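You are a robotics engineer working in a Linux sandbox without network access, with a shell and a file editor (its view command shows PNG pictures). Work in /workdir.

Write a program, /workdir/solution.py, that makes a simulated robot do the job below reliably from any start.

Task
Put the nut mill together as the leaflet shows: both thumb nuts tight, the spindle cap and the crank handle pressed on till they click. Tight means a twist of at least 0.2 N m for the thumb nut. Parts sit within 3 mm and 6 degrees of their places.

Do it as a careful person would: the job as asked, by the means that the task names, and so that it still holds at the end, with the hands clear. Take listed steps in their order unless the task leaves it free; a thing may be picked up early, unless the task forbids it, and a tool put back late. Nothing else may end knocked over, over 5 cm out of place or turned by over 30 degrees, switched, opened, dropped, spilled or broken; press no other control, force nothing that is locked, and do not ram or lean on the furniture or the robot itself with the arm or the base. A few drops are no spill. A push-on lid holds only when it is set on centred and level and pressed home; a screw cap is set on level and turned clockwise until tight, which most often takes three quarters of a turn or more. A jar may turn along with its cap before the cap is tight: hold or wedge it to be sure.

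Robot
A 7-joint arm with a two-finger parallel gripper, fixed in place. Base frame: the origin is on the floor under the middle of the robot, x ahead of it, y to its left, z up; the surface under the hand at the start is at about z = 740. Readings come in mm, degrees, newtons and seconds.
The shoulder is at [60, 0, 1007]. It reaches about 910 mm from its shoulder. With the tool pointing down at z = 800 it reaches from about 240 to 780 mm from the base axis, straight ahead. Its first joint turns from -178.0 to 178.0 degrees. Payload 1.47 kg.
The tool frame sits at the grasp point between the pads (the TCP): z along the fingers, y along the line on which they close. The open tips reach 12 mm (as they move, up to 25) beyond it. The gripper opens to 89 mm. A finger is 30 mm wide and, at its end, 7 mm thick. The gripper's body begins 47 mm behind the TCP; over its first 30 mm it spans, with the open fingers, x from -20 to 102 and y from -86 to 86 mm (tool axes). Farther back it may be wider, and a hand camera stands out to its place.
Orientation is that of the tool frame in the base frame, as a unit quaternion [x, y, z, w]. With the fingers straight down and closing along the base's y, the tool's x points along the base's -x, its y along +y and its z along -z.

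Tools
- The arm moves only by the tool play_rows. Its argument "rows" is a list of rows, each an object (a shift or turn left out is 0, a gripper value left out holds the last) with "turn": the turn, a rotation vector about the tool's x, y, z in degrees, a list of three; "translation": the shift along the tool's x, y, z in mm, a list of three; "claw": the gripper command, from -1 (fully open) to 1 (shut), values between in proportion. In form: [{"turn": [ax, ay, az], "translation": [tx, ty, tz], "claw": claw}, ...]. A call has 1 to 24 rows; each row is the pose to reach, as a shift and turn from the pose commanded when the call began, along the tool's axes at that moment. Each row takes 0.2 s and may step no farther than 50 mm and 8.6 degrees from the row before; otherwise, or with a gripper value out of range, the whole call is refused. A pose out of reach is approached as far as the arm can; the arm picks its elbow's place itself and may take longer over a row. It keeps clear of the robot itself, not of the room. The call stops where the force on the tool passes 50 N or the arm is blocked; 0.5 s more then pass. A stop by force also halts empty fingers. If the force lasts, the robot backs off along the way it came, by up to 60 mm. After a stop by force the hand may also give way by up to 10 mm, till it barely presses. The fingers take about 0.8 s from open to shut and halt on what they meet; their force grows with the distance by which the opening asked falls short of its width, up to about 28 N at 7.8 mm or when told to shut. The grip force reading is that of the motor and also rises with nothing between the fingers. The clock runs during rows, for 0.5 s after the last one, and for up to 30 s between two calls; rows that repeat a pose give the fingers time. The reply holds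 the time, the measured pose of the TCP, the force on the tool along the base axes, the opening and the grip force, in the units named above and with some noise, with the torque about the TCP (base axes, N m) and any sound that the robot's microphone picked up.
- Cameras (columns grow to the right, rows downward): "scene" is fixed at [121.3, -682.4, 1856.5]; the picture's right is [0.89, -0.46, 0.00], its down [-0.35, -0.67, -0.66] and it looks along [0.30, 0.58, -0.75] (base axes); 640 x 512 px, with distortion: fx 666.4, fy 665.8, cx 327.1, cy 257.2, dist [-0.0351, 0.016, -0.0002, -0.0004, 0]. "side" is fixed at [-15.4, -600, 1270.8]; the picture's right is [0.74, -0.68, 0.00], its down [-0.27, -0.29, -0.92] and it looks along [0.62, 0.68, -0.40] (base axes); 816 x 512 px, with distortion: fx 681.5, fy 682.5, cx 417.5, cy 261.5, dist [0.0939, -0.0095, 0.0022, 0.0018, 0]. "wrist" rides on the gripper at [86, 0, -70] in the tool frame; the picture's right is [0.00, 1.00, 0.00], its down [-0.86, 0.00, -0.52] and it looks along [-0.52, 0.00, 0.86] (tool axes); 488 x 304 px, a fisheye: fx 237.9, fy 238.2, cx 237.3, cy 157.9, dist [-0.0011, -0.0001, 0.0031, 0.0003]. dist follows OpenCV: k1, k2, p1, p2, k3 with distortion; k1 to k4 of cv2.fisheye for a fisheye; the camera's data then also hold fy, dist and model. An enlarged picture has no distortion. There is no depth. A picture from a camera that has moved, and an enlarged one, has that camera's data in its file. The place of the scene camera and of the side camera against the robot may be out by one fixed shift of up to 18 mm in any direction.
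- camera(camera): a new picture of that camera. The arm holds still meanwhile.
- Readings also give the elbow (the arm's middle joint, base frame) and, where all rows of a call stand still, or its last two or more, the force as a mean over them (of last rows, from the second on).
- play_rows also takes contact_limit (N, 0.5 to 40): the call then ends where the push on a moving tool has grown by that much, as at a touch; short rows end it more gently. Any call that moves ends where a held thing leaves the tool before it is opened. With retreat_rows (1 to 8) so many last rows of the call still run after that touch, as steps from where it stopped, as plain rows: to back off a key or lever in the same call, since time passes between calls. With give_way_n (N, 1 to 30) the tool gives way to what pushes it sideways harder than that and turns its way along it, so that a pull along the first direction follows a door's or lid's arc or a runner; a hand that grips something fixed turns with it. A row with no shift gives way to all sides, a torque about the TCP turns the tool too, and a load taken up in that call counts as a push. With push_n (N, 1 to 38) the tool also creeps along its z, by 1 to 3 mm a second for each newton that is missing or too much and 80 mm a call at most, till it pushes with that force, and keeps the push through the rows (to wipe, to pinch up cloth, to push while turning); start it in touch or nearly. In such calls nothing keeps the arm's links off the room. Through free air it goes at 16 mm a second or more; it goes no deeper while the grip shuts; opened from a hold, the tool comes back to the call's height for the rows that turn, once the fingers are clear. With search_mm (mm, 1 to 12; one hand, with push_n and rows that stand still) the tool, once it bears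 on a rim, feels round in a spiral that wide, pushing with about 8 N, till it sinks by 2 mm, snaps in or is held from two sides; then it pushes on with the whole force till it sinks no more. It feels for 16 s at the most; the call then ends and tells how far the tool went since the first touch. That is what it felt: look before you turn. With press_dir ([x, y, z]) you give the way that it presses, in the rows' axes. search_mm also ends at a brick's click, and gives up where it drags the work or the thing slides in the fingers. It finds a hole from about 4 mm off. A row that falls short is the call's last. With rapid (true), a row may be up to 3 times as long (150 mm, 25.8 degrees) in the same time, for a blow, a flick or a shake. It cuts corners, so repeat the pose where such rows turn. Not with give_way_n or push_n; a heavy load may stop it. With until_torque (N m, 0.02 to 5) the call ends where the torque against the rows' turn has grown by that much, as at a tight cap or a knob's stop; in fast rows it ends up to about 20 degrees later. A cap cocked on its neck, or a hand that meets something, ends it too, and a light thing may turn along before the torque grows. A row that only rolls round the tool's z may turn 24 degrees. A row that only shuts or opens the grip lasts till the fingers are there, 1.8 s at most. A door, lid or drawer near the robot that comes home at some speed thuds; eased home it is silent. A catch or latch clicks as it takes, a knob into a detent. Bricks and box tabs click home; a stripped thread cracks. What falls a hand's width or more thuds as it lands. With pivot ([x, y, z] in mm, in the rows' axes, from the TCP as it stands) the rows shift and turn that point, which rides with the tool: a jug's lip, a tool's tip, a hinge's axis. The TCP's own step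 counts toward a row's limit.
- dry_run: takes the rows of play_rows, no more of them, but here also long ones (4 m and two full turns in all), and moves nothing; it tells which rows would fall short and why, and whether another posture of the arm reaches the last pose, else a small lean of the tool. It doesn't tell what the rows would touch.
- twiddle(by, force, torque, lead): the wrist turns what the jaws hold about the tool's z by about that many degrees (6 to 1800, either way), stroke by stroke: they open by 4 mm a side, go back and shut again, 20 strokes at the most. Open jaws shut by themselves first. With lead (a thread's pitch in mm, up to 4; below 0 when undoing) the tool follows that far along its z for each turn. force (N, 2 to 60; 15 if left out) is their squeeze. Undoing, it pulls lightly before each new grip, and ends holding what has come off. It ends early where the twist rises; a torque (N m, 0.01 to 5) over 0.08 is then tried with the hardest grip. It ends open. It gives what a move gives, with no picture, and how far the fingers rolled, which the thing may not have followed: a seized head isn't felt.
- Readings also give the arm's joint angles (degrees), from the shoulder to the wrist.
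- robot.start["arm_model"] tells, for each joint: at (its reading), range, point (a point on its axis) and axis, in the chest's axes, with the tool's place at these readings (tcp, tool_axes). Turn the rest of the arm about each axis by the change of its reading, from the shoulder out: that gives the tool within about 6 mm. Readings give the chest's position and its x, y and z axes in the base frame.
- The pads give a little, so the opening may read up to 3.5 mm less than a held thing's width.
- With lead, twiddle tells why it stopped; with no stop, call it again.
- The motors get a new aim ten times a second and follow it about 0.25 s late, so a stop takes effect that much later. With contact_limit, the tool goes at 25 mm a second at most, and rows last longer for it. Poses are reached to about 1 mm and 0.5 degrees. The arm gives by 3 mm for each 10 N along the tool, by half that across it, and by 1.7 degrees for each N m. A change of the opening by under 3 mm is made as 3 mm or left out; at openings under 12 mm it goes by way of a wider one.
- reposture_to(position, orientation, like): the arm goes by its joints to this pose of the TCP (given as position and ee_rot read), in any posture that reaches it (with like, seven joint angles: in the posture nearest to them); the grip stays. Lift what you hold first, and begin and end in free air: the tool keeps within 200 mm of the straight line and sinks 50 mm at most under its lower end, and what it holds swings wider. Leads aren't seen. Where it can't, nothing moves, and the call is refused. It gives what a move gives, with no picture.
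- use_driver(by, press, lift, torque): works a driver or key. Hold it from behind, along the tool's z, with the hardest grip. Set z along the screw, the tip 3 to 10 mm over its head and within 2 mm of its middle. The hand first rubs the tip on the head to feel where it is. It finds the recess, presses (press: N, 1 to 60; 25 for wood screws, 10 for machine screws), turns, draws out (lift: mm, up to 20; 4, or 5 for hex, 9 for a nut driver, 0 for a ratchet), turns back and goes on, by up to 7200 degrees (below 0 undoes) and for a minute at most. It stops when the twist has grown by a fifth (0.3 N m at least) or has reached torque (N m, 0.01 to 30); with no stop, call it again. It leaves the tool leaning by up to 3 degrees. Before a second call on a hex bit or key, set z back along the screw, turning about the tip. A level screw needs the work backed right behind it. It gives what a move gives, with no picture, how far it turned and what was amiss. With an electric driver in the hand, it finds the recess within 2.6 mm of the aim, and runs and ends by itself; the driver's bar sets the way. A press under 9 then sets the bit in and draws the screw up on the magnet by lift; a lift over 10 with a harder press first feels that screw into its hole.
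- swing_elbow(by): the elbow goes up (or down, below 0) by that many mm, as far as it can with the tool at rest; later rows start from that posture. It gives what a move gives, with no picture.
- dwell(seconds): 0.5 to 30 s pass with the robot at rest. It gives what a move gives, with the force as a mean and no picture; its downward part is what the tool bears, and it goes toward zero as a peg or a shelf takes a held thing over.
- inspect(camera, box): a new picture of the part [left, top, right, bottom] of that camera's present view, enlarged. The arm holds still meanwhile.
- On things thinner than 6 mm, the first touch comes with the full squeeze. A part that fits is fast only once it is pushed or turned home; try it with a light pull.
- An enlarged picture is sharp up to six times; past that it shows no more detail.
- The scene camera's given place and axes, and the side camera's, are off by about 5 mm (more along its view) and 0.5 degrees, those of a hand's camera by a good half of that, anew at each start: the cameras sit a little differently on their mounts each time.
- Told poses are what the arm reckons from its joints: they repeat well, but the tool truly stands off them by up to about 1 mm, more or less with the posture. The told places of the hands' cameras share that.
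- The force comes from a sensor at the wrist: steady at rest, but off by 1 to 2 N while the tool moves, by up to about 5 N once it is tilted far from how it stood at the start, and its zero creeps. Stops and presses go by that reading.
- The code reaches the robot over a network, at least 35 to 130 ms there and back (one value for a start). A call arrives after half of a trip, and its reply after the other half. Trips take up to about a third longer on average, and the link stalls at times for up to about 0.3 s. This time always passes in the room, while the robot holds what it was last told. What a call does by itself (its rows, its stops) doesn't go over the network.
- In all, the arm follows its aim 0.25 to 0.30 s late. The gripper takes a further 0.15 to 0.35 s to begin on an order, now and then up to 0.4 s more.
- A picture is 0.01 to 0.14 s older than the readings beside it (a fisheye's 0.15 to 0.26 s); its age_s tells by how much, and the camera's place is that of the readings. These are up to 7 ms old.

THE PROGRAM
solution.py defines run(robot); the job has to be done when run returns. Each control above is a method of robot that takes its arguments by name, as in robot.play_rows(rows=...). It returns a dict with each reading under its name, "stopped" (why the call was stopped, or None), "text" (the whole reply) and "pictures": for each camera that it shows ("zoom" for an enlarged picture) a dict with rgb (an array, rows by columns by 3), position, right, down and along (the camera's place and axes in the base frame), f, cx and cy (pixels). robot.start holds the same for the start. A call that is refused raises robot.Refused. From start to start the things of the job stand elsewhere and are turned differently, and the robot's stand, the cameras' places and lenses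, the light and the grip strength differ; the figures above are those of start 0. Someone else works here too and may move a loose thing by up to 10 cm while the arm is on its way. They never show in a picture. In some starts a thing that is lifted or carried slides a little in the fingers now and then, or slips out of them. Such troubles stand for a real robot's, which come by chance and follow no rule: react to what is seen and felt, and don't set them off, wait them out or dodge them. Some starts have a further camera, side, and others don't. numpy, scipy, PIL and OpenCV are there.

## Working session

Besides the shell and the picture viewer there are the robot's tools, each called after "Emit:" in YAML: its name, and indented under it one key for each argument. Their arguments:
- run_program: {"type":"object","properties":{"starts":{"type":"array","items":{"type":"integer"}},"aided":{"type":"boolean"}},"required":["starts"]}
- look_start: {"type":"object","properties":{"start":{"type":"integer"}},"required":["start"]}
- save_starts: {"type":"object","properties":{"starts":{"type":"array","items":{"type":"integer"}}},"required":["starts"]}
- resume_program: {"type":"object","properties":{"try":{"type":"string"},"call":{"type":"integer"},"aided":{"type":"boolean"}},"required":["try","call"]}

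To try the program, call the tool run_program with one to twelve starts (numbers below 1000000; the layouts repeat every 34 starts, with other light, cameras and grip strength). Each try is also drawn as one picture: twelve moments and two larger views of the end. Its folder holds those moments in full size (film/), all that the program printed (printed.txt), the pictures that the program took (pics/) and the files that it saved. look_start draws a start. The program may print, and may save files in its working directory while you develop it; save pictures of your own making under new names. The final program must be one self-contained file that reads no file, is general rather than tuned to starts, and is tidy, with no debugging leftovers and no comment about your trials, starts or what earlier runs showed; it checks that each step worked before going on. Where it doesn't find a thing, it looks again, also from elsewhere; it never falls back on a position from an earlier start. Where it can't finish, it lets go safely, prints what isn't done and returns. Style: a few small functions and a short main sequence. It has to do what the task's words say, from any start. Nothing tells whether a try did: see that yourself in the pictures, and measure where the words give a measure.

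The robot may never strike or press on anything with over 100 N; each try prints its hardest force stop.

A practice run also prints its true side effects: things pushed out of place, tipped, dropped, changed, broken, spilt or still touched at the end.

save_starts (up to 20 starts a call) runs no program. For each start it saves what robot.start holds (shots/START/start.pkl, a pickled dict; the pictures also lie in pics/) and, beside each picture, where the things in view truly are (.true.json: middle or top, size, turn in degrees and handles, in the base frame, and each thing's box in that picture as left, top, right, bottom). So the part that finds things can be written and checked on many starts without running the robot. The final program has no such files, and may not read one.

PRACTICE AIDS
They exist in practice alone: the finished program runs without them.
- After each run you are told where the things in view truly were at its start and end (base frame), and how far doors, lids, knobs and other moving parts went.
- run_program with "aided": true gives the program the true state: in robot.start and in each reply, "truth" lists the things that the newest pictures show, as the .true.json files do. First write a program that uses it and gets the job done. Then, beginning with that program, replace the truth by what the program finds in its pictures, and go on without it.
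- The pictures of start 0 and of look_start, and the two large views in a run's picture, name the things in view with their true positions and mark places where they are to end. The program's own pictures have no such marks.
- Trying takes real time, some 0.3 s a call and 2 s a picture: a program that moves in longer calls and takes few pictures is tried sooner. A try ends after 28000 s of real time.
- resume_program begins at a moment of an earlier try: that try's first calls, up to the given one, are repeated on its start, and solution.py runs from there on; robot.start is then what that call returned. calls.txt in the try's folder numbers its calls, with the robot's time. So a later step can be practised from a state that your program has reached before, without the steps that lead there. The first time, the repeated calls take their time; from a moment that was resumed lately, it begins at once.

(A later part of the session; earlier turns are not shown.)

```bash
cd /workdir; cat src/c_fit.py src/d_hand.py
```

```text
# ---------------------------------------------------------------- measuring in pictures

class Thing:
    def __init__(self, kind, pose, shape=None):
        self.kind, self.pose, self.shape = kind, pose, shape or SHAPES[kind]

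    @property
    def place(self):
        return self.pose[:3, 3]

    @property
    def skin(self):
        return apply(self.pose, self.shape.skin)

    @property
    def middle(self):
        return (self.skin.min(0) + self.skin.max(0)) / 2

    @property
    def lying(self):
        return tilt_of(self.pose) > 45

    @property
    def oriented(self):
        """Whether it matters how the thing is turned on the table."""
        return self.lying or self.kind in SYMMETRY

    @property
    def level(self):
        """A level frame at the thing's middle, relative to the thing."""
        return inv(self.pose) @ flat(*self.middle)


def camera_pose(picture):
    pose = np.eye(4)
    axes = np.array([picture["right"], picture["down"], picture["along"]]).T
    pose[:3, :3] = Rotation.from_matrix(axes).as_matrix()
    pose[:3, 3] = picture["position"]
    return pose


def edge_field(image, blur):
    """Edge direction as a doubled angle, of length near 1 on any clear edge."""
    gx, gy = (cv2.Sobel(image, -1, *order, scale=1 / 8) for order in ((1, 0), (0, 1)))
    xx, yy, xy = (cv2.transform(product, np.ones((1, 3))) for product in (gx * gx, gy * gy, gx * gy))
    field = np.dstack([xx - yy, 2 * xy]) / (xx + yy + 0.035 ** 2)[..., None]
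    return cv2.GaussianBlur(field, (0, 0), blur)


def sample(image, pixels):
    grid = pixels.reshape(len(pixels), -1, 2).astype(np.float32)
    values = cv2.remap(image, grid, None, cv2.INTER_LINEAR, borderMode=cv2.BORDER_REPLICATE)
    return values.reshape(*pixels.shape[:-1], -1)


class View:
    """An enlarged wrist picture. mount is the camera's pose on the tool, shared by all views."""

    def __init__(self, picture, tool, mount, opening):
        self.tool, self.mount, self.fingers = tool, mount, gripper_shape(round(opening), False)
        self.focal, self.centre = picture["f"], np.array([picture["cx"], picture["cy"]])
        self.image = cv2.GaussianBlur(np.log(picture["rgb"].astype(np.float32) + 20), (0, 0), 0.75)

    @property
    def camera(self):
        return self.tool @ self.mount

    def pixels(self, points):
        local = cv2.transform(np.reshape(points, (-1, 1, 3)), inv(self.camera)[:3]).reshape(np.shape(points))
        scale = self.focal / local[..., 2].clip(1)
        return np.stack([local[..., 0] * scale + self.centre[0], local[..., 1] * scale + self.centre[1]], -1)

    def scale(self, point):
        """Pixels per mm at that point."""
        return self.focal / max(apply(inv(self.camera), point)[2], 1)

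    def inside(self, pixels):
        u, v = pixels[..., 0], pixels[..., 1]
        return (u > 3) & (v > 3) & (u < self.image.shape[1] - 4) & (v < self.image.shape[0] - 4)

    def sees(self, points, others=()):
        seen = self.inside(self.pixels(points))
        for shape, pose in [(self.fingers, self.tool)] + [(t.shape, t.pose) for t in others]:
            back = inv(pose)
            seen[seen] = ~shape.hides(apply(back, points[seen]), apply(back, self.camera[:3, 3]), 1.0)
        return seen

    def edges(self, thing, others=()):
        """The thing's visible edge points and tangents, in its own frame."""
        eye = apply(inv(thing.pose), self.camera[:3, 3])
        rows = thing.shape.outline(eye)
        tags = np.array(thing.shape.tags + thing.shape.cone_tags + [None], object)[:-1]  # dev
        keep = ~thing.shape.hides(rows[:, :3], eye, -0.25)
        if thing.kind in LYING and thing.lying:  # from the side, only the flanks and the ends show
            keep &= (abs(rows[:, 5]) > 0.3) | (rows[:, 2] < 7.5) | (rows[:, 2] > thing.shape.top - 2)
        keep &= self.sees(apply(thing.pose, rows[:, :3]), [t for t in others if t is not thing])
        self.tags = tags[keep]  # dev
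        return rows[keep]

    def normals(self, pose, rows):
        pixels = self.pixels(apply(pose, rows[:, :3]))
        along = self.pixels(apply(pose, rows[:, :3] + 0.1 * rows[:, 3:])) - pixels
        return pixels, along[:, ::-1] * (1, -1) / (norm(along)[:, None] + 1e-9)

    def gaps(self, pixels, normals, reach):
        """Signed distance along each normal to the best picture edge within reach, and its weight."""
        steps = np.arange(-np.ceil(reach) - 1.5, np.ceil(reach) + 2, 0.5)
        line = pixels[:, None] + steps[:, None] * normals[:, None]
        along = (normals[:, ::-1] * (1, -1))[:, None]
        profile = sum(sample(self.image, line + k * along) for k in (-1.5, 0, 1.5)) / 3
        slope = norm(profile[:, 2:] - profile[:, :-2])
        left, mid, right = slope[:, :-2], slope[:, 1:-1], slope[:, 2:]
        offsets = steps[2:-2] + 0.25 * (left - right) / np.minimum(left + right - 2 * mid, -1e-9)
        worth = (mid >= left) * (mid > right) * mid ** 2 / (mid ** 2 + 0.03 ** 2)
        pick = np.arange(len(pixels)), (worth * mid ** 0.3 * np.exp(-(steps[2:-2] / reach) ** 2)).argmax(1)
        return offsets[pick] * (worth[pick] > 0), worth[pick]


def twist_rows(points, directions):
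    """How a shift and turn (degrees) of the points moves them along the directions."""
    return np.c_[directions, np.radians(np.cross(points, directions))]


ON_TABLE = (30, 30, 1e-3, 1e-4, 1e-4, 30)


def refine(things, views, others=(), slack=ON_TABLE, reaches=(2, 1.2, 0.8, 0.5, 0.4), calibrate=False, pivot=np.eye(4)):
    """Fits the things' poses, and if asked the camera mount, to the picture edges.

    slack is how far each shift and turn of the pivot is expected to be off. Returns the share of edge points met."""
    spread = np.r_[(5, 5, 5, 1, 1, 1) if calibrate else [1e-5] * 6, np.tile(slack, len(things))]
    total = np.zeros(len(spread))
    for reach in reaches:
        matrix, vector, met, seen = np.diag(spread ** -2.0), -total * spread ** -2.0, 0, 0
        for view, (k, thing) in itertools.product(views, enumerate(things)):
            rows = view.edges(thing, others)
            if len(rows) < 8:
                continue
            pixels, normals = view.normals(thing.pose, rows)
            width = max(reach * view.scale(thing.place), 1.5)
            gaps, worth = view.gaps(pixels, normals, width)
            into = inv(view.camera) @ thing.pose
            local = apply(into, rows[:, :3])
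            pull = np.c_[normals, -(normals * local[:, :2]).sum(1) / local[:, 2]] * view.focal / local[:, 2:]
            slopes = np.zeros((len(rows), len(spread)))
            slopes[:, :6] = -twist_rows(local, pull)
            slopes[:, 6 * k + 6:6 * k + 12] = twist_rows(apply(inv(pivot), rows[:, :3]), pull @ (into @ pivot)[:3, :3])
            weight = worth / (1 + (2 * gaps / width) ** 2) / width ** 2
            matrix += slopes.T @ (slopes * weight[:, None])
            vector += slopes.T @ (gaps * weight)
            met, seen = met + (worth * (abs(gaps) < width)).sum(), seen + len(rows)
        step = np.linalg.solve(matrix, vector)
        total += step
        views[0].mount[:] = views[0].mount @ frame(step[:3], step[3:6])
        for thing, change in zip(things, step[6:].reshape(-1, 6)):
            thing.pose = thing.pose @ pivot @ frame(change[:3], change[3:]) @ inv(pivot)
    return met / max(seen, 30)


def snap(thing, views, shifts, others=(), blur=1.0, pivot=np.eye(4)):
    """Moves the thing by the best of the shifts of the pivot; returns how well its edges then agree."""
    score, count, shifts = np.zeros(len(shifts)), 0, pivot @ shifts @ inv(pivot)
    for view in views:
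        rows = view.edges(thing, others)
        rows = rows[::len(rows) // 250 + 1]
        if len(rows) < 8:
            continue
        poses = thing.pose @ shifts
        pixels = view.pixels(rows[:, :3] @ poses[:, :3, :3].transpose(0, 2, 1) + poses[:, None, :3, 3])
        (left, top), (right, bottom) = (np.maximum(p, 0).astype(int) for p in (pixels.min((0, 1)) - 12, pixels.max((0, 1)) + 12))
        shrink = np.clip(1.2 / (blur * view.scale(thing.place)), 0.1, 1)
        small = cv2.resize(view.image[top:bottom, left:right], None, fx=shrink, fy=shrink, interpolation=cv2.INTER_AREA)
        found = sample(edge_field(cv2.GaussianBlur(small, (0, 0), 0.75 - shrink / 2), 0.8), (pixels - (left, top) + 0.5) * shrink - 0.5)
        nx, ny = view.normals(thing.pose, rows)[1].T
        score += found[..., 0] @ (nx * nx - ny * ny) + found[..., 1] @ (2 * nx * ny)
        count += len(rows)
    if count:
        thing.pose = thing.pose @ shifts[score.argmax()]
    return score.max() / max(count, 30 * len(views), 30)


def shift_grid(reach, step, yaws=(0,)):
    line = np.arange(-reach, reach + step / 2, step)
    shifts = np.repeat([flat(yaw=yaw) for yaw in yaws], len(line) ** 2, 0)
    shifts[:, :2, 3] = np.tile(list(itertools.product(line, line)), (len(yaws), 1))
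    return shifts


# ---------------------------------------------------------------- the arm

SHOTS = []  # dev
class Mishap(Exception):
    """Something did not go as planned."""


def require(fact, otherwise):
    if not fact:
        raise Mishap(otherwise)


class Hand:
    """Moves the tool to poses in the base frame and takes pictures with the wrist camera."""

    def __init__(self, robot):
        self.robot, self.load, self.held, self.clicked = robot, None, None, False
        self.read(robot.start)
        self.aim = self.pose
        self.lens = robot.start["pictures"]["wrist"]
        self.mount = inv(self.pose) @ camera_pose(self.lens)

    def read(self, reply):
        self.reply = reply
        self.pose = frame(reply["position"], Rotation.from_quat(reply["ee_rot"]).as_rotvec(degrees=True))
        self.opening, self.joints = reply["gripper_width"], reply["joint angles"]
        self.force = np.array(reply.get("mean force", reply["contact_force"]))
        self.clicked |= "snap" in reply["text"]
        if self.load:
            self.load.pose = self.pose @ self.held
        if extra(self): log("      >", [x[:150] for x in extra(self)], self.force, self.opening)  # dev
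        return reply["stopped"]

    def do(self, control, **arguments):
        try:
            return self.read(getattr(self.robot, control)(**arguments))
        except self.robot.Refused as refusal:
            raise Mishap(f"the robot refuses: {refusal}") from None

    def follow(self, poses, opening=None, **options):
        """Plays the poses as rows; returns why the arm stopped, if it did."""
        for first in range(0, len(poses), 24):
            steps = inv(self.aim) @ np.array(poses[first:first + 24])
            rows = [{"translation": s[:3, 3].tolist(), "turn": turn_of(s).tolist()} for s in steps]
            if opening is not None:
                rows[0]["claw"] = float(np.clip(1 - opening / 44.5, -1, 1))
            stopped = self.do("play_rows", rows=rows, **options)
            self.aim = self.pose if stopped else self.aim @ steps[-1]
            if self.load and self.opening < self.least:
                self.load = None
                raise Mishap("the part has slipped out of the fingers")
            if stopped:
                return stopped
        return None

    def travel(self, poses, opening=None):
        """A move through free air that ends at rest."""
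        stopped = self.follow(poses + poses[-1:] * 2, opening)
        require(not stopped, stopped)
        if norm(self.pose[:3, 3] - self.aim[:3, 3]) > 8:
            self.aim = self.pose
            raise Mishap("the arm does not get there")

    def line(self, goal, step=30, opening=None):
        self.travel(straight(self.aim, goal, step), opening)

    def rise(self, height):
        """Goes up until the TCP is that high over the table, gently at first."""
        total = TABLE + height - self.aim[2, 3]
        if total > 1:
            heights = [h for h in (6, 14, 24, 38) if h < total] + list(np.arange(total, 38, -30)[::-1])
            self.travel([raised(self.aim, h) for h in heights or [total]])

    def swing(self, goal, opening=None):
        """Goes round the arm's column, and keeps the wrist off the end of its travel."""
        start, end = polar(self.aim), polar(goal)
        start[3] += 360 * round((-self.joints[6] - start[3]) / 360)
        change = abs(end - start)
        n = int(max(np.hypot(norm(change[1:3]), np.radians(change[0]) * max(start[1], end[1])) / 40,
                    norm([abs((end - start)[[0, 3]].sum()), change[4]]) / 7.5)) + 1
        way = [raised(hand_pose(apply(flat(yaw=azimuth), (radius, 0, z)), azimuth + roll, lean), 0)
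               for azimuth, radius, z, roll, lean in np.linspace(start, end, n + 1)[1:-1]]
        self.travel([pose for leg in zip([self.aim] + way, way + [goal]) for pose in straight(*leg, 45)], opening)

    def feel(self, goal, step, limit):
        """Goes straight towards the goal; tells whether something stopped the tool."""
        stopped = self.follow(straight(self.aim, goal, step), contact_limit=limit)
        self.follow([self.aim] * 2)
        log("      feel", bool(stopped), "left", (self.pose - goal)[:3, 3], "f", self.force, self.opening)  # dev
        return bool(stopped)

    def meets(self, goal, step, limit):
        """Like feel, but a touch counts only if it is felt again on going on slowly."""
        return self.feel(goal, step, limit) and self.feel(goal, 1, limit)

    def grasp(self, thing, grip):
        """Shuts the fingers, which centres the thing between them."""
        self.follow([self.aim], 0)
        log("   grasped", self.opening, self.force)  # dev
        require(abs(self.opening - grip.width) < 3, f"the {thing.kind} is not in the fingers")
        held = inv(self.pose) @ thing.pose
        self.load, self.held, self.least = thing, frame((0, -(held @ grip.tool)[1, 3], 0)) @ held, grip.width / 2
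        self.clicked, self.taken_from = False, thing.pose
        self.pads = flat(*apply(grip.tool, (0, 0, tip_reach(grip.width) - 6)), bearing(grip.tool[:3, 1]) + 90)

    def release(self):
        self.load = None
        self.follow([self.aim], open_for(self.opening))

    def twiddle(self, **how):
        """Turns the load, which stays where it is; returns why the turning stopped, if it did."""
        self.load = None
        stopped = self.do("twiddle", **how)
        self.aim = self.pose
        return stopped

    def bring(self, pose):
        """The tool pose that puts the load at that pose."""
        return pose @ inv(self.held)

    def untwist(self, goal):
        """Takes the goal pose in the arm's plain posture, elbow up."""
        azimuth, _, _, roll, _ = polar(goal)
        self.do("reposture_to", position=goal[:3, 3].tolist(), like=[azimuth, -5, 0, 105, 0, 70, -roll],
                orientation=Rotation.from_matrix(goal[:3, :3]).as_quat().tolist())
        self.aim = goal

    def twisted(self):
        """Whether the elbow has drifted out of the plane between shoulder and tool."""
        return abs(apply(flat(yaw=-bearing(self.pose[:3, 3])), self.reply["elbow"])[1]) > 45 or abs(self.joints[2]) > 60

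    def picture(self, box):
        picture = self.robot.inspect(camera="wrist", box=[int(v) for v in box])["pictures"]["zoom"]
        SHOTS.append((self.pose, self.opening))  # dev
        return View(picture, self.pose, self.mount, self.opening)

    def look(self, thing, margin):
        """An enlarged picture of the thing and margin mm around it."""
        local = apply(inv(self.pose @ self.mount), thing.skin)
        off_axis = norm(local[:, :2]) + 1e-9
        pixels = local[:, :2] * (np.arctan2(off_axis, local[:, 2]) / off_axis * self.lens["f"])[:, None]
        pixels += self.lens["cx"], self.lens["cy"]
        pad = max(margin * self.lens["f"] / norm(local).min(), 12)
        size = np.array(self.lens["rgb"].shape[1::-1])
        return self.picture([*np.clip(pixels.min(0) - pad, 0, size - 40), *np.clip(pixels.max(0) + pad, 40, size)])


def straight(start, goal, step=30):
    shift, turn = goal[:3, 3] - start[:3, 3], turn_of(inv(start) @ goal)
    n = int(max(norm(shift) / step, norm(turn) / 8)) + 1
    return [frame(shift * k / n) @ start @ frame(turn=turn * k / n) for k in range(1, n + 1)]


def polar(pose):
    """Azimuth, radius, height, roll against the arm's plane and lean of a tool pose."""
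    azimuth, heading = bearing(pose[:3, 3]), bearing(pose[:3, 1]) + 90
    return np.array([azimuth, norm(pose[:2, 3]), pose[2, 3], wrap(heading - azimuth), np.degrees(np.arcsin(pose[2, 0]))])
```

```bash
cd /workdir; cat src/e_find.py src/f_plan.py
```

```text
# ---------------------------------------------------------------- finding the parts

CELL = 2.0
CELLS = np.stack(np.meshgrid(np.arange(180, 980, CELL), np.arange(-700, 700, CELL)), -1)
# Brightness, redness and blueness against the table, as logarithms; the most telling shapes come first.
COLOURS = {
    "base": (-0.5, -0.22, -0.1), "cup": (-0.41, 0.19, -0.24), "deck": (-0.32, -0.22, -0.1),
    "hopper": (-1.0, 0.44, -0.28), "bridge": (-0.4, -0.23, -0.12), "red ring": (-0.7, 0.8, -0.04),
    "nut": (-0.25, 0.23, -0.8), "collar": (-0.3, -0.35, 0.37), "burr ring": (-0.22, 0, 0),
    "spindle": (-0.24, 0.02, 0), "sleeve": (-0.83, 0, 0), "auger": (0.13, 0.02, -0.03), "crank": (-0.57, 0, 0.04),
    "handle": (-0.48, 0.22, -0.15), "cap": (-0.72, 0, 0),
}


def plane(height, cells=CELLS):
    return np.dstack([cells, np.full(cells.shape[:2], TABLE + height)])


def at_cells(chart, points):
    return sample(chart, (np.atleast_2d(points)[:, :2] - CELLS[0, 0]) / CELL)[:, 0]


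def peaks(chart, count, apart):
    """The cells with the highest values."""
    for _ in range(count):
        peak = np.unravel_index(chart.argmax(), chart.shape)
        yield peak
        chart = np.where(norm(CELLS - CELLS[peak]) < apart, -np.inf, chart)


def level_edges(views, height):
    """Picture edges gathered on a level plane. Only edges that really lie in the plane add up on it."""
    points, total, count = plane(height), np.zeros(CELLS.shape, np.float32), np.zeros(CELLS.shape[:2], np.float32)
    for view in views:
        rows, columns = np.nonzero(view.inside(view.pixels(points[::8, ::8])))
        if len(rows):
            part = tuple(slice(max(8 * k.min() - 8, 0), 8 * k.max() + 8) for k in (rows, columns))
            pixels = view.pixels(cv2.resize(points[part], None, fx=2, fy=2))
            field = edge_field(sample(view.image, pixels), 0.9) * view.inside(pixels)[..., None]
            total[part] += cv2.resize(field, None, fx=0.5, fy=0.5, interpolation=cv2.INTER_AREA)
            count[part] += view.inside(pixels[::2, ::2])
    field = np.pad(total / np.maximum(count, 1)[..., None], ((128, 128), (128, 128), (0, 0)))
    return field.transpose(2, 0, 1).copy()


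def unexplained(views, known):
    """For each cell, how strongly all pictures of it show edges that belong to no known thing."""
    cells = CELLS[::2, ::2]
    least = np.full(cells.shape[:2], np.inf, np.float32)
    for view in views:
        seen = cv2.erode(view.sees(plane(2, cells), known).astype(np.uint8), np.ones((5, 5))) > 0
        strength = cv2.GaussianBlur(norm(edge_field(view.image, 1.2)), (0, 0), 4)
        least[seen] = np.minimum(least, sample(strength, view.pixels(plane(10, cells)))[..., 0])[seen]
    return cv2.resize(np.where(np.isfinite(least), least, 0), None, fx=2, fy=2)


class Survey:
    """Pictures of the table from above, and the parts that they may show."""

    def __init__(self, views):
        self.views = views
        self.edges = functools.lru_cache(14)(functools.partial(level_edges, views))

    def match(self, rows):
        height, width = CELLS.shape[:2]
        score = np.zeros((height, width), np.float32)
        for x, y, z, tx, ty, _ in rows:
            i, j = round(y / CELL) + 128, round(x / CELL) + 128
            field = self.edges(2 * round(z / 2))[:, i:i + height, j:j + width]
            score += cv2.addWeighted(field[0], ty * ty - tx * tx, field[1], -2 * tx * ty, 0)
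        return score / len(rows)

    def standing(self, kind, shape=None, yaws=None, barred=False):
        """Yields the upright poses at which the shape's level edges are met best."""
        shape = shape or SHAPES["spindle in stand" if kind == "spindle" else kind]
        lift = -shape.skin[:, 2].min() * (kind == "spindle")
        rows = shape.outline(1e4 * UP)
        rows = rows[~shape.hides(rows[:, :3], 1e4 * UP, -0.25)] + (0, 0, lift, 0, 0, 0)
        rows = rows[(abs(rows[:, 5]) < 0.3) & ((rows[:, 2] > 3) | (kind == "cap"))]
        rows = rows[::len(rows) // 90 + 1]
        best, turn = np.full(CELLS.shape[:2], -1.0), np.zeros(CELLS.shape[:2])
        for yaw in np.arange(0, SYMMETRY.get(kind, 1), 4) if yaws is None else yaws:
            score = self.match(apply(flat(yaw=yaw), rows.reshape(-1, 2, 3)).reshape(-1, 6))
            turn[score > best], best = yaw, np.maximum(best, score)
        for peak in peaks(np.where(barred, -1, best), 4 if kind in SYMMETRY else 16, 14):
            yield Thing(kind, flat(*CELLS[peak], TABLE + lift, turn[peak]), shape)

    def lying(self, kind, known, barred):
        """Yields the poses on its side in which the part best fits what is new on the table."""
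        size = SHAPES[kind].top
        shifts = shift_grid(10 + 2 * round(size / 7), 2, (-7, 0, 7))
        novelty = cv2.GaussianBlur(np.where(barred, 0, unexplained(self.views, known)), (0, 0), 4)
        for peak in peaks(novelty, 7, 20 + size / 5):
            things = [Thing(kind, flat(yaw=yaw) @ rest) for rest in LYING[kind] for yaw in range(0, 360, 20)]
            things = [Thing(kind, flat(*CELLS[peak] - thing.middle[:2]) @ thing.pose) for thing in things]
            views, near = self.showing(things[0])[:3], [t for t in known if norm(t.place[:2] - CELLS[peak]) < 200]
            yield from sorted(things, key=lambda thing: -snap(thing, views, shifts, near, 1.5, thing.level))[:4]

    def showing(self, thing):
        return [view for view in self.views if view.inside(view.pixels(np.r_[thing.middle[:2], TABLE + 15]))]

    def choose(self, candidates, known, blur=1.0):
        """The candidate that the pictures bear out best and that is clear of the known things, or None."""
        best, most = None, 0.36
        scores = []  # dev
        for thing in candidates:
            views = self.showing(thing)
            if views and not any(overlaps(thing, other) for other in known):
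                yaws = range(-6, 7, 2) if thing.lying else range(-2, 3) if thing.oriented else [0]
                score = snap(thing, views, shift_grid(4 * blur, blur, np.multiply(yaws, blur)), known, blur, thing.level)
                score -= colour_gap(thing, views)
                scores.append((score, colour_gap(thing, views), thing))  # dev
                if score > most:
                    best, most = thing, score
        log("find", best and best.kind, *["| %.2f %.2f %s %s" % (s, g, t.middle[:2].round(), round(bearing(t.pose[:3, 2])) if t.lying else "up") for s, g, t in sorted(scores, key=lambda x: -x[0])[:4]])  # dev
        if best and best.kind == "cup":
            turn_to_knob(best, self.showing(best))
        return best

    def leaflet(self):
        """Its ruled lines give its plane; sliding it along them gives its ends."""
        leaflet = next(self.standing("leaflet", yaws=np.arange(-160, -40, 1.5), barred=norm(CELLS) < 550))
        snap(leaflet, self.views, shift_grid(4, 1, (-1, -0.5, 0, 0.5, 1)))
        for _ in range(2):
            score = snap(leaflet, self.views, np.array([flat(x) for x in range(-250, 251)]))
        log("leaflet", float(score), leaflet.place, yaw_of(leaflet.pose))  # dev
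        return [leaflet] if score > 0.3 else []


def colour_gap(thing, views):
    """By how much the colour of the thing's lower part is wrong for its kind."""
    skin = thing.skin[thing.skin[:, 2] < TABLE + 65]
    middle, tints = (skin.min(0) + skin.max(0)) / 2, []
    around = middle + (skin - middle) * (1 + 24 / norm(skin - middle)[:, None])
    around[:, 2] = TABLE
    for view in views:
        own, table = (np.median(sample(view.image, view.pixels(p)), 0) for p in (middle + 0.8 * (skin - middle), around))
        red, green, blue = own - table
        tints.append((green, red - green, blue - green))
    known = np.array(COLOURS[thing.kind])
    gap = np.median(tints, 0) - known
    shade = max(0, abs(gap[0]) - (0.6 if thing.lying else 0.25))
    return shade / 2 + max(0, norm(gap[1:]) - 0.06 - 0.25 * norm(known[1:]))


def overlaps(thing, other):
    def core_in(a, b):
        core = 0.6 * a.shape.skin + 0.4 * a.shape.skin.mean(0)
        return b.shape.distance(apply(inv(b.pose) @ a.pose, core)).min() < 0

    return norm(thing.place - other.place) < 300 and (core_in(thing, other) or core_in(other, thing))


def turn_to_knob(cup, views):
    """A cup looks the same from both ends but for its knob."""
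    poses = [cup.pose, cup.pose @ flat(yaw=180)]
    knobs = [Thing("knob", pose @ frame((0, -46, 24), (90, 0, 0))) for pose in poses]
    body = Thing("cup", cup.pose, Shape().box((-40, 40), (-45, 45), (0, 48)))
    scores = [snap(knob, views, shift_grid(1, 1), [body]) for knob in knobs]
    log("knob", np.array(scores))  # dev
    cup.pose = poses[np.argmax(scores)]


def calibrate(base, around, survey):
    """Fits the camera mount and the base. In views from all around, the mount's error averages out."""
    sightings = [Thing("base", base.pose) for _ in around]
    for sighting, view in zip(sightings, around):
        snap(sighting, [view], shift_grid(24, 1.5, (-3, 0, 3)), blur=2)
    base.pose = flat(*np.mean([s.place for s in sightings], 0), yaw_of(base.pose))
    around[0].mount[:3, 3] += np.mean([(base.place - s.place) @ v.tool[:3, :3] for s, v in zip(sightings, around)], 0)
    snap(base, around, shift_grid(2, 1, np.arange(-4, 4.1)))
    return refine([base], around + survey.showing(base), reaches=(3, 3, 2, 2, 1.2, 1.2, 0.8, 0.5, 0.5), calibrate=True)


# ---------------------------------------------------------------- choosing grips

# A hold: the part's width there, how far up the part the finger tips end, its place on it, the step between headings.
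Hold = collections.namedtuple("Hold", "width low x y turn", defaults=(0, 0, 15))
HOLDS = {
    "cup": [Hold(4, 36.5, 0, -44, 180), Hold(4, 30, 0, 44, 180)], "deck": [Hold(54, 8)], "burr ring": [Hold(44, 17)],
    "spindle": [Hold(10, 104)], "auger": [Hold(20, 17)], "sleeve": [Hold(19, 52)], "hopper": [Hold(76, 40)],
    "bridge": [Hold(28, 1.5, 0, 0, 180)], "nut": [Hold(27, 2)], "collar": [Hold(24, 2)],
    "red ring": [Hold(36, 1.5)], "crank": [Hold(21, 2, turn=180), Hold(13, 1.5, 32, 0, 180), Hold(21, 8)],
    "cap": [Hold(22, 2)], "handle": [Hold(27, 12)],
}
SIDE_HOLDS = {
    "burr ring": Hold(44, 10), "spindle": Hold(10, 56), "auger": Hold(20, 11), "sleeve": Hold(19, 45),
    "hopper": Hold(76, 36), "nut": Hold(27, 4), "collar": Hold(24, 4), "red ring": Hold(36, 3),
    "crank": Hold(8, 17, PIN), "cap": Hold(22, 4), "handle": Hold(27, 14),
}
DRAG_HOLDS = {"bridge": [Hold(28, 1.5, x, 0, 180) for x in (-48, 48, -56, 56)]}
Grip = collections.namedtuple("Grip", "cost width tool goal")
LEANS = (0, 8, 15, 22, 30, 38)
SHOULDER = np.array([60.0, 0.0, 1007.0])


def top_grips(holds, leans=LEANS, base=np.eye(4)):
    """Yields a handicap, a width and tool poses on the part. A leaning finger holds it near its lower corner."""
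    for (rank, hold), lean in itertools.product(enumerate(holds), leans):
        inset = min(9, 25 * np.sin(np.radians(lean)))
        place = hold.x, hold.y, hold.low + (15 - inset) * np.sin(np.radians(lean))
        yield 3 * rank ** 0.5 + lean / 4, hold.width, [
            base @ hand_pose(place, heading, lean) @ frame((inset, 0, -tip_reach(hold.width)))
            for heading in range(0, 360, hold.turn)]


def righting_grips(part):
    """Grips that can set a lying part upright: the fingers slant towards its foot and nearly reach the table."""
    hold = SIDE_HOLDS[part.kind]
    place = apply(part.pose, (hold.x, hold.y, hold.low))
    depth = min(place[2] - TABLE - 1.2, 14)
    for lean in (35, 45, 55):
        tool = hand_pose(place, bearing(-part.pose[:3, 2]), lean)
        tool = tool @ frame((15 - depth / np.sin(np.radians(lean)), 0, -tip_reach(hold.width)))
        yield 0, hold.width, [inv(part.pose) @ tool @ flat(yaw=yaw) for yaw in (0, 180)]


def shifting_grips(part):
    """Grips that can move a lying part as it lies: across it, or by its ends."""
    hold, length = SIDE_HOLDS[part.kind], part.shape.top
    x, y, z = apply(part.pose, (hold.x, hold.y, 45 if part.kind == "hopper" else length / 2))
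    base, low = inv(part.pose) @ flat(x, y, TABLE, bearing(part.pose[:3, 2])), max(1.2, z - TABLE - 10)
    shifts = {"spindle": (0, -15, 18), "sleeve": (0, -28, 28), "auger": (0, -12, 12)}.get(part.kind, (0, -6, 6))
    yield from top_grips([Hold(hold.width, low, shift, 0, 180) for shift in shifts], base=base)
    if part.kind not in ("spindle", "hopper", "crank"):
        yield from top_grips([Hold(length, low, 0, 0, 180)], base=base @ flat(yaw=90))


def open_for(width):
    return int(np.clip(width + 12, 20, 89))


def wrist_of(tool):
    flange = tool[:3, 3] - 247 * tool[:3, 2]
    outward = np.r_[flange[:2] - SHOULDER[:2], 0]
    outward -= tool[:3, 2] * (outward @ tool[:3, 2])
    return flange - 76 * outward / norm(outward)


def stretch(tool):
    """By how many mm the pose lies beyond the arm's easy reach."""
    return norm(wrist_of(tool) - SHOULDER) - 640


def forearm(tool):
    wrist = wrist_of(tool)
    elbow = (wrist + SHOULDER) / 2 + UP * np.sqrt(max(322 ** 2 - norm(wrist - SHOULDER) ** 2 / 4, 0))
    return np.linspace(wrist, elbow, 8)


def raised(tool, rise):
    """The pose lifted, and drawn in where the arm does not reach so high."""
    lifted = above(tool, rise)
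    while stretch(lifted) > 0:
        lifted = frame(apply(flat(yaw=bearing(tool[:3, 3])), (-2, 0, 0))) @ lifted
    return lifted


class Room:
    """The known things, and for each cell how far it is outside the work area and whether it is cluttered."""

    def __init__(self, things, outside, clutter):
        self.things, self.outside, self.clutter = things, outside, clutter
        self.skin = np.concatenate([thing.skin for thing in things])

    def clearance(self, tool, opening):
        """The least room between the arm and the obstacles on its way down to the pose."""
        hand, near = gripper_shape(opening), self.skin[norm(self.skin[:, :2] - tool[:2, 3]) < 260]
        room = min(30, norm(self.skin[:, None] - forearm(tool)).min() - 55)
        for pose in (raised(tool, rise) for rise in (0, 12, 25, 45, 70, 100, 140)):
            local = apply(inv(pose), near)
            room = hand.distance(local[(abs(local - (25, 0, 0)) < (115, 125, 260)).all(1) & (local[:, 2] < 55)]).min(initial=room)
            for sheet in (thing for thing in self.things if thing.kind == "leaflet"):
                room = min(room, sheet.shape.distance(apply(inv(sheet.pose) @ pose, hand.skin)).min() - 4)
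            if room < 1:
                break
        return room

    def cost(self, tool, opening):
        """How awkward it is to bring the tool there; infinite where it cannot go."""
        roll, lean = polar(tool)[3:]
        body = gripper_shape(opening).skin
        body = apply(tool, body[body[:, 2] < -45])
        cluttered = abs(lean) > 32 and at_cells(self.clutter, body)[body[:, 2] < TABLE + 70].any()
        if (stretch(tool) > 0 or norm(wrist_of(tool)[:2]) < 185 or abs(roll) > 162 - abs(lean) / 4 or tilt_of(tool) < 119
                or body[:, 2].min() < TABLE + 8 or cluttered):
            return np.inf
        room = self.clearance(tool, opening)
        return np.inf if room < 1 else abs(roll) / 180 + 20 / room + max(0, stretch(tool) + 15) / 10 + max(0, -lean) / 20

    def places(self, part):
        """Free poses for the part as it rests: the roomiest for each way it may be turned, then the next best."""
        cells, room = CELLS[::2, ::2], 18 - self.outside[::2, ::2]
        for thing, height in itertools.product(self.things, (3, 45)):
            points = plane(height, cells).reshape(-1, 3)
            room = np.minimum(room, thing.shape.distance(apply(inv(thing.pose), points)).reshape(room.shape))
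        rounds, centred = [[] for _ in range(8)], flat(*-part.middle[:2]) @ part.pose
        for yaw in range(0, 360 if part.oriented else 1, 30):
            outline = (apply(flat(yaw=yaw) @ centred, part.shape.skin)[:, :2] / (2 * CELL) + 20).round().astype(np.int32)
            footprint = cv2.fillConvexPoly(np.zeros((41, 41), np.uint8), cv2.convexHull(outline), 1)
            free = cv2.erode(room.astype(np.float32), footprint)
            worth = np.minimum(free, 40) - 0.2 * np.maximum(abs(norm(cells) - 550) - 120, 0) - 0.01 * norm(cells - part.place[:2])
            for places in rounds:
                spot = np.unravel_index(np.where(free > 6, worth, -np.inf).argmax(), free.shape)
                if free[spot] > 6:
                    places.append(flat(*cells[spot], 0, yaw) @ centred)
                free[norm(cells - cells[spot]) < 60] = 0
        return rounds


def plan_grip(part, goals, room, grips=None):
    """The best grip that suits both where the part is and one of the goal poses, or None."""
    best = Grip(40, None, None, None)
    for handicap, width, tools in grips or (righting_grips(part) if part.lying else top_grips(HOLDS[part.kind])):
        if handicap + 1 > best.cost:
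            continue
        costs = [handicap + room.cost(part.pose @ tool, open_for(width)) for tool in tools]
        for k in np.argsort(costs)[:None if part.oriented else 1]:
            for goal in goals if costs[k] + 0.6 < best.cost else ():
                cost = costs[k] + room.cost(goal @ tools[k], open_for(width))
                if cost < best.cost:
                    best = Grip(cost, width, tools[k], goal)
    return best if best.width else None


def turns_of(kind, pose):
    """The poses in which an upright part sits the same."""
    return [pose @ flat(yaw=yaw) for yaw in range(0, 360, SYMMETRY.get(kind, 15))]


def plan_move(part, seats, room):
    """A grip that stands the part in a free place from which it can go to its seat, or None."""
    for places in room.places(Thing(part.kind, flat(*part.place[:2], TABLE))):
        places = [p for p in places if plan_grip(Thing(part.kind, p), seats, room, top_grips(HOLDS[part.kind], (0,)))]
        if grip := plan_grip(part, [turned for place in places for turned in turns_of(part.kind, place)], room):
            return grip
    return None


def plan_turn(part, seats, room):
    """A grip that lays a lying part down elsewhere, so that the hand can then set it upright; or None."""
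    stands = seats
    if part.kind != "spindle":
        rounds = room.places(Thing(part.kind, flat(*part.place[:2], TABLE)))
        stands = [turned for places in rounds for place in places[::4] for turned in turns_of(part.kind, place)[::2]]
    for places in room.places(part):
        places = [place for place in places if plan_grip(Thing(part.kind, place), stands, room)]
        if grip := plan_grip(part, places, room, shifting_grips(part)):
            return grip
    return None


def plan_drag(part, seats, room):
    """A grip, too weak to lift the part, that slides it a short way to where it can be held well; or None."""
    for distance, heading in itertools.product((30, 45, 60, 80, 100) * (part.kind in DRAG_HOLDS), range(0, 360, 30)):
        shift = apply(flat(yaw=heading), (distance, 0, 0))
        moved = Thing(part.kind, frame(shift) @ part.pose)
        passing = [Thing(t.kind, frame(-k * shift) @ t.pose, t.shape) for t in room.things for k in np.linspace(0, 1, 6)]
        if (at_cells(room.outside, moved.skin).max() < 18
                and min(t.shape.distance(apply(inv(t.pose), part.skin)).min() for t in passing) > 4
                and plan_grip(moved, seats, room, top_grips(HOLDS[part.kind], LEANS[:2]))):
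            if grip := plan_grip(part, [part.pose], Room(passing, room.outside, room.clutter), top_grips(DRAG_HOLDS[part.kind])):
                return grip._replace(goal=moved.pose)
    return None
```

```bash
cd /workdir; cat src/g_bench.py src/h_work.py
```

```text
# ---------------------------------------------------------------- keeping track of the table

SEEN = 0.38


def spots(azimuths, radii):
    return [(azimuth, radius) for k, azimuth in enumerate(azimuths) for radius in radii[::(-1) ** k]]


SWEEPS = [spots((39, 13, -13, -39), (350, 515, 700, 890)), spots((-52, -26, 0, 26, 52), (400, 600, 800))]


def sweep(hand, places):
    """Takes two pictures of the table at each azimuth and radius."""
    hand.rise(310)
    views, z = [], hand.aim[2, 3] if hand.load else TABLE + 310
    for azimuth, radius in places:
        reach, lean = (np.interp(radius, (350, 515, 700, 890), v) for v in ((380, 480, 600, 720), (0, 10, 20, 30)))
        hand.swing(raised(hand_pose(apply(flat(yaw=azimuth), (reach, 0, z)), azimuth, lean), 0))
        views += [hand.picture(box) for box in ((60, 0, 245, 185), (230, 0, 415, 185))]
    return Survey(views)


def views_around(hand, base):
    azimuth, views = bearing(base.place), []
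    hand.swing(hand_pose(base.place + 310 * UP, azimuth))
    hand.untwist(hand.aim)
    for roll, height in ((-135, 230), (-45, 300), (45, 230), (135, 300)):
        hand.swing(hand_pose(apply(flat(*base.place, azimuth + roll), (30, 0, height)), azimuth + roll))
        views.append(hand.look(base, 25))
    return views


def close_up(hand, thing):
    """Takes enlarged pictures of a thing on the table from two sides."""
    azimuth, radius, views = bearing(thing.middle), norm(thing.middle[:2]), []
    for side in (-7, 7):
        place = apply(flat(yaw=azimuth + side), (np.clip(radius - 50, 330, 650), 0, TABLE + 285))
        hand.swing(raised(hand_pose(place, azimuth - 3 * side, np.interp(radius, (380, 850), (0, 30))), 0))
        views.append(hand.look(thing, 15))
    return Survey(views)


def first_look(hand):
    """Finds the base and calibrates the camera on it; returns the base and the survey of the table."""
    told = hand.mount.copy()
    hand.rise(360)
    hand.untwist(hand_pose(apply(flat(yaw=39), (380, 0, TABLE + 360)), 39))
    for places in SWEEPS * 2:
        survey = sweep(hand, places)
        base = survey.choose(survey.standing("base", base_shape()), [])
        if base and calibrate(base, views_around(hand, base), survey) > 0.55:
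            return base, Survey(survey.views)
        hand.mount[:] = told
    raise Mishap("the base cannot be found")


class Bench:
    """What is known of the table: the mill as far as it is built, and the things around it."""

    def __init__(self, hand):
        self.hand = hand
        self.mill, survey = first_look(hand)
        self.things, missing = [self.mill] + survey.leaflet(), []
        for kind in list(COLOURS)[1:]:
            for _ in range(2 if kind in ("nut", "sleeve") else 1):
                thing = survey.choose(survey.standing(kind), self.things)
                (self.things if thing else missing).append(thing or Thing(kind, np.eye(4)))
        parts = [t for t in self.things if t.kind != "leaflet"]
        refine(parts, survey.views, self.things, reaches=(1.5, 1, 0.7, 0.5), calibrate=True)
        log("mount", hand.mount[:3, 3], turn_of(hand.mount))  # dev
        area = ConvexHull(np.concatenate([t.skin[:, :2] for t in parts])).equations
        self.outside = (CELLS @ area[:, :2].T + area[:, 2]).max(-1)
        self.clutter = np.zeros(self.outside.shape)
        self.stand = Thing("stand", np.eye(4))
        for thing in missing:
            self.search(thing, SWEEPS[::-1])
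            self.things.append(thing)
        spindle = self.part("spindle")
        spindle.shape, self.stand.pose = SHAPES["spindle"], above(spindle.pose, -IN_STAND)
        self.things.append(self.stand)
        self.clutter[(cv2.dilate(unexplained(survey.views, self.things), np.ones((9, 9))) > 0.2) & (self.outside > 5)] = 1

    def part(self, kind):
        return next(t for t in self.things if t.kind == kind)

    def others(self, thing):
        return [t for t in self.things if t is not thing]

    def room(self, part):
        return Room(self.others(part), self.outside, self.clutter)

    def search(self, thing, sweeps=None):
        """Looks for a thing that has moved or fallen over: near its last place, then all over the table."""
        hand, kind = self.hand, thing.kind
        azimuth, radius = bearing(thing.place), norm(thing.place[:2])
        known = [t for t in self.others(thing) if t is not hand.load and (t.kind, kind) != ("stand", "spindle")]
        barred = (self.clutter > 0) | (self.outside > 250)
        for places in sweeps or [spots((azimuth - 8, azimuth + 8), (radius - 60, radius + 60))] + SWEEPS:
            survey = sweep(hand, places)
            candidates = list(survey.standing(kind, thing.shape if thing is self.mill else None, barred=barred))
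            candidates += survey.lying(kind, known + [self.stand], barred) if kind in LYING else []
            found = survey.choose(candidates, known)
            if found and kind in LYING:
                found = close_up(hand, found).choose(candidates, known, blur=0.5)
            FINDS.append((len(SHOTS), kind, [(t.kind, t.pose.copy()) for t in known], STEP[0], [t.pose for t in candidates], found and found.pose))  # dev
            if found:
                thing.pose = found.pose
                if kind == "spindle" and not thing.lying:
                    self.stand.pose = above(thing.pose, -IN_STAND)
                return
        raise Mishap(f"the {kind} cannot be found")

    def measure(self, thing, view, shifts, slack, others, blur=0.7, pivot=np.eye(4)):
        """How well the view shows the thing within the shifts of its pose, and in which pose it does."""
        trial = Thing(thing.kind, thing.pose, thing.shape)
        snap(trial, [view], shifts, others, blur, pivot)
        met = refine([trial], [view], others, slack, (2, 1.5, 1, 0.7, 0.5, 0.4, 0.4), pivot=pivot)
        score = snap(trial, [view], np.eye(4)[None], others, 0.35 if "tip" in thing.kind else 0.7)
        log("   see", thing.kind, float(score), float(met), "d", (trial.place - thing.place) @ view.tool[:3, :3], "turn", turn_of(inv(thing.pose) @ trial.pose), versus(self.hand, trial))  # dev
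        shot(view, [trial], others, thing.kind)  # dev
        note(self, trial, thing.pose, score, others)  # dev
        return score, trial.pose

    def sight(self, thing, reach, others=None):
        """Measures a resting thing that is at most reach mm off; false if its place is in view and it is not there."""
        shifts = shift_grid(reach, reach / 8, np.arange(-3, 3.1) if thing.oriented else [0])
        view, others = self.hand.look(thing, reach + 6), others or self.others(thing)
        score, pose = self.measure(thing, view, shifts, ON_TABLE, others, max(reach / 7, 0.6), thing.level)
        if score > SEEN:
            thing.pose = pose
        return score > SEEN or len(view.edges(thing, others)) < 25

    def sight_load(self):
        """Measures how the load sits in the fingers; it may have slid down in them."""
        hand, load = self.hand, self.hand.load
        view, slack = hand.look(load, 16), (0.07, 1, 3, 0.3, 0.2, 1)
        firm, slid = (self.measure(load, view, np.array([flat(z=z) for z in drops]), slack, [self.mill], pivot=hand.pads)
                      for drops in (np.r_[-1.5:2:0.5], np.r_[-13:-1.5:0.5, 2:6:0.5]))
        score, pose = slid if slid[0] > firm[0] + 0.03 else firm
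        if score > 0.3:
            load.pose, hand.held = pose, inv(hand.pose) @ pose

    def sight_on_mill(self, part, seat, span):
        """Looks for the part on its seat and up to span mm above; returns its height there, or None."""
        trial = Thing(part.kind, self.mill.pose @ seat)
        view, slack = self.hand.look(trial, 10 + span / 2), (0.1, 0.1, 1, 0.1, 0.1, 2)
        near = shift_grid(2 if part.kind == "cup" else 0.5, 0.5, range(-5, 6) if part.kind == "crank" else [0])
        seated = self.measure(trial, view, near, slack, [self.mill])
        high = self.measure(trial, view, np.array([flat(z=z) for z in np.arange(4, span, 0.5)]), slack, [self.mill])
        score, pose = high if high[0] > seated[0] + 0.05 else seated
        log("SEAT", part.kind, float(seated[0]), float(high[0]), (inv(trial.pose) @ pose)[:3, 3], round(yaw_of(inv(trial.pose) @ pose), 1), versus(self.hand, trial, True))  # dev
        if score < SEEN:
            return None
        part.pose = pose
        return pose[2, 3] - trial.place[2]

    def hover(self, seat, roll):
        place = apply(self.mill.pose, (*seat[:2, 3], self.mill.shape.top + 70))
        self.hand.rise(place[2] - TABLE)
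        self.hand.swing(raised(hand_pose(place, bearing(place) + roll), 0), 89)

    def locate(self, part, seat, span):
        """Finds the part on the mill, from up to three sides, or else on the table; returns its height over the seat."""
        if self.over_mill(part):
            for roll in (None, -100, 100):
                if roll:
                    self.hover(seat, roll)
                height = self.sight_on_mill(part, seat, span if roll else 20)
                if height is not None:
                    return height
        self.search(part)
        return np.inf

    def over_mill(self, part):
        return self.mill.shape.distance(apply(inv(self.mill.pose), [(*part.place[:2], TABLE + 5)]))[0] < 20

    def crank_turn(self, seat):
        """By how many degrees the crank has turned out of its place."""
        crank, turns = Thing("crank", self.mill.pose @ seat), np.array([flat(yaw=yaw) for yaw in range(-180, 180)])
        for roll in (0, 100, -100):
            self.hover(flat(), roll)
            score, pose = self.measure(crank, self.hand.look(self.mill, 20), turns, (0.5, 0.5, 0.3, 0.1, 0.1, 5), [], pivot=inv(DROOP))
            log("CRANK", float(score), yaw_of(inv(crank.pose) @ pose), versus(self.hand, crank, True))  # dev
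            if score > 0.3:
                return yaw_of(inv(crank.pose) @ pose)
        raise Mishap("the crank is not seen")

    def relax_arm(self):
        if self.hand.twisted():
            log("UNTWIST", self.hand.joints)  # dev
            self.hand.swing(hand_pose(self.mill.place + 360 * UP, bearing(self.mill.place)))
            self.hand.untwist(self.hand.aim)

    def join(self, part, seat):
        self.things.remove(part)
        self.mill.shape.add(part.shape, seat)


# ---------------------------------------------------------------- handling parts

CRUISE = 285.0
DROOP = frame((0, 0, 0.6), (0, 3.6, 0))


def at_height(tool, height):
    return raised(tool, TABLE + height - tool[2, 3])


def take(bench, part, grip):
    """Comes down on the part, measuring it on the way, and grips it."""
    hand = bench.hand
    hand.swing(at_height(part.pose @ grip.tool, CRUISE), open_for(grip.width))
    clear = part.skin[:, 2].max() - apply(part.pose @ grip.tool, (0, 0, tip_reach(grip.width)))[2]
    require(bench.sight(part, 8), f"the {part.kind} is not at its place")
    hand.line(raised(part.pose @ grip.tool, clear + 25))
    require(bench.sight(part, 4), f"the {part.kind} has moved")
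    hand.line(raised(part.pose @ grip.tool, clear + 10))
    require(not hand.meets(part.pose @ grip.tool, 4, 6), f"something is in the way of the {part.kind}")
    require(bench.sight(part, 3), f"the {part.kind} has moved")
    hand.grasp(part, grip)


def carry_over(bench, pose):
    """Carries the load over that pose, higher than the mill."""
    hand = bench.hand
    body = np.r_[apply(hand.held, hand.load.shape.skin), gripper_shape(round(hand.opening)).skin]
    height = bench.mill.shape.top + 40 - min((body @ tool[2, :3]).min() for tool in (hand.aim, hand.bring(pose)))
    hand.rise(height)
    hand.swing(at_height(hand.bring(pose), height))
    bench.sight_load()


def set_down(bench, place):
    hand = bench.hand
    carry_over(bench, place)
    hand.line(raised(hand.bring(place), 30))
    bench.sight_load()
    if not hand.meets(hand.bring(above(place, 12)), 4, 5):
        hand.feel(hand.bring(above(place, -1.5)), 1, 4)
    part = hand.load
    hand.release()
    part.pose = place


def make_room(bench, part, seats):
    """Moves a part that no grip can take straight to its seat."""
    hand, room = bench.hand, bench.room(part)
    grip = part.kind != "spindle" and plan_move(part, seats, room) or part.lying and plan_turn(part, seats, room)
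    if grip:
        log("regrip", part.kind, float(grip.cost), polar(part.pose @ grip.tool), polar(grip.goal @ grip.tool))  # dev
        take(bench, part, grip)
        set_down(bench, grip.goal)
    elif grip := plan_drag(part, seats, room):
        log("drag", part.kind, float(grip.cost), polar(part.pose @ grip.tool), polar(grip.goal @ grip.tool))  # dev
        take(bench, part, grip)
        hand.feel(above(hand.bring(grip.goal), 1), 3, 6)
        hand.release()
    require(grip, f"the {part.kind} cannot be gripped where it is")
    hand.rise(CRUISE)


def height_over(seat, thing):
    return apply(inv(seat), thing.place)[2]


def line_up(bench, step, seat):
    """Holds the part over its seat and measures both; returns the pose that the part is to take."""
    hand, mill = bench.hand, bench.mill
    hand.line(hand.bring(mill.pose @ seat @ flat(z=step.entry + (36 if step.guide else 22))))
    require(bench.sight(mill, 3), "the mill has moved")
    goal = mill.pose @ seat
    tip = step.guide and Thing(step.guide, goal @ flat(z=step.entry))
    if tip and bench.sight(tip, 2 if step.guide == "stud tip" else 3, [hand.load]):
        goal[:3, 3] = apply(tip.pose, (0, 0, -step.entry))
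    bench.sight_load()
    return goal


def lower(hand, step, goal):
    """Lowers the part until it is stopped or at its seat; tells whether it has gone in."""
    end = step.short or -1.5
    hand.line(hand.bring(goal @ flat(z=step.entry + 12)))
    for height, pace, limit in ((step.entry - 6, 1.2, 4), (end + 7, 4, 8), (end, 1, 6)):
        tool = hand.bring(goal @ flat(z=max(height, end)))
        if tool[2, 3] < hand.pose[2, 3] - 1 and hand.meets(tool, pace, limit):
            break
    log("   lowered to", float(height_over(goal, hand.load)))  # dev
    return height_over(goal, hand.load) < step.short + step.play


def insert(bench, step, seat):
    """Carries the part to the mill and into its seat. Where it meets a rim, aims again a little aside."""
    hand, mill = bench.hand, bench.mill
    carry_over(bench, mill.pose @ seat)
    if not bench.sight(mill, 8):
        bench.search(mill)
        carry_over(bench, mill.pose @ seat)
    for aside in ((0, 0, 0), (0, 0, 0), (0.9, 0, 0), (-0.9, 0, 0), (0, 0.9, 0), (0, -0.9, 0)):
        goal = frame(hand.aim[:3, :3] @ aside) @ line_up(bench, step, seat)
        if lower(hand, step, goal):
            return
        hand.feel(frame((step.entry + 10 - height_over(goal, hand.load)) * goal[:3, 2]) @ hand.aim, 4, 20)
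    raise Mishap(f"the {step.kind} does not go in")


def slide_back(bench):
    bench.hand.line(above(bench.hand.aim, 2))
    bench.hand.feel(frame(5 * bench.mill.pose[:3, 1]) @ bench.hand.aim, 1, 3)


def tighten(bench):
    for _ in range(5):
        if stopped := bench.hand.twiddle(by=1800, force=15, torque=0.3, lead=1.25):
            break
    require("twist" in str(stopped), "the nut does not get tight")


def press(bench):
    hand = bench.hand
    free = hand.force
    for _ in range(12):
        if not hand.clicked and norm(hand.force - free) < 30:
            hand.feel(frame(-3 * hand.load.pose[:3, 2]) @ hand.aim, 1, 20)
    log("   pressed", (inv(bench.mill.pose) @ hand.load.pose)[:3, 3], hand.clicked, hand.force)  # dev
    hand.line(hand.pose)
    require(hand.clicked, f"the {hand.load.kind} does not click")


def press_and_align(bench):
    """Presses the handle on, and by it turns the crank into line with the bridge."""
    hand, mill = bench.hand, bench.mill
    press(bench)
    off = bearing(apply(inv(mill.pose), hand.load.place))
    log("   crank off", float(off))  # dev
    if abs(off) > 2:
        turns = np.linspace(0, -off, int(abs(off) / 3) + 2)
        hand.travel([mill.pose @ flat(yaw=turn) @ inv(mill.pose) @ hand.aim for turn in turns])


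# ---------------------------------------------------------------- the job

# A step: the part's seat on the base; how high over it the part meets the mill; the tip that it goes over; how high
# the hand has to let go; how much higher the part may stop and still be in; and what is done with it then.
Step = collections.namedtuple("Step", "kind seat entry guide short play finish", defaults=(None, 0, 2.5, None))
STEPS = [
    Step("cup", flat(z=12), 54, finish=slide_back),
    Step("deck", flat(z=66), 104),
    Step("burr ring", flat(z=72), 15),
    Step("spindle", flat(z=68), 32),
    Step("auger", flat(z=102), 98, "spindle tip", short=11),
    Step("sleeve", flat(-STUD, 0, 72), 98, "stud tip"),
    Step("sleeve", flat(STUD, 0, 72), 98, "stud tip"),
    Step("hopper", flat(z=87), 113, short=11),
    Step("bridge", flat(z=146), 54),
    Step("nut", flat(-STUD, 0, 154), 16, "stud tip", play=12, finish=tighten),
    Step("nut", flat(STUD, 0, 154), 16, "stud tip", play=12, finish=tighten),
    Step("collar", flat(z=154), 46, "spindle tip"),
    Step("red ring", flat(z=166), 34, "spindle tip"),
    Step("crank", flat(z=177), 23, "spindle tip"),
    Step("cap", flat(z=194), 6, "spindle tip", play=5, finish=press),
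    Step("handle", flat(z=177) @ DROOP @ flat(PIN, 0, 7), 26, "pin tip", play=12, finish=press_and_align),
]


def resting(step):
    """Where the part lies once it is let go: the crank hangs a little on the spindle."""
    return step.seat @ DROOP if step.kind == "crank" else step.seat


def mount(bench, step, part):
    """Takes the part from where it is to its seat, fastens it and lets go."""
    hand, mill = bench.hand, bench.mill
    seat = flat(y=-5) @ step.seat if step.kind == "cup" else step.seat
    if step.kind == "handle":
        seat = flat(yaw=bench.crank_turn(flat(z=177) @ DROOP)) @ seat
    for _ in range(4):
        bench.relax_arm()
        seats = turns_of(step.kind, mill.pose @ seat @ flat(z=step.short))
        grips = top_grips(HOLDS["nut"], (0,)) if step.kind == "nut" else None
        if grip := (step.kind == "spindle" or not part.lying) and plan_grip(part, seats, bench.room(part), grips):
            break
        make_room(bench, part, seats)
    require(grip, f"the {step.kind} cannot be gripped where it is")
    log("plan", step.kind, float(grip.cost), polar(part.pose @ grip.tool), polar(grip.goal @ grip.tool))  # dev
    seat = inv(mill.pose) @ grip.goal @ flat(z=-step.short)
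    take(bench, part, grip)
    if not (bench.over_mill(part) and height_over(mill.pose @ seat, part) < step.play):
        insert(bench, step, seat)
    if step.finish:
        step.finish(bench)
    hand.release()
    hand.line(above(hand.aim, 25), 8)


def back_off(bench):
    """Puts down what the hand holds and takes the hand out of the way."""
    hand = bench.hand
    with contextlib.suppress(Mishap):
        if hand.load and norm(hand.load.place - hand.taken_from[:3, 3]) > 5:
            set_down(bench, hand.taken_from)
    hand.release()
    hand.rise(CRUISE)


def fit(bench, step):
    """Fits one part and sees that it sits. After a mishap, finds the part again and starts over."""
    part = bench.part(step.kind)
    for _ in range(8):
        try:
            mount(bench, step, part)
            fastened = True
        except Mishap as mishap:
            log("MISHAP", mishap, bool(bench.hand.load), "hand at", (inv(bench.mill.pose) @ bench.hand.pose)[:3, 3], versus(bench.hand, part, True))  # dev
            print(f"{mishap}; looking again")
            back_off(bench)
            fastened = not step.finish
        height = bench.locate(part, resting(step), step.entry + 6)
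        if fastened and height < 2.5:
            bench.hand.rise(CRUISE)
            return bench.join(part, step.seat)
    raise Mishap(f"the {step.kind} could not be fitted")
```

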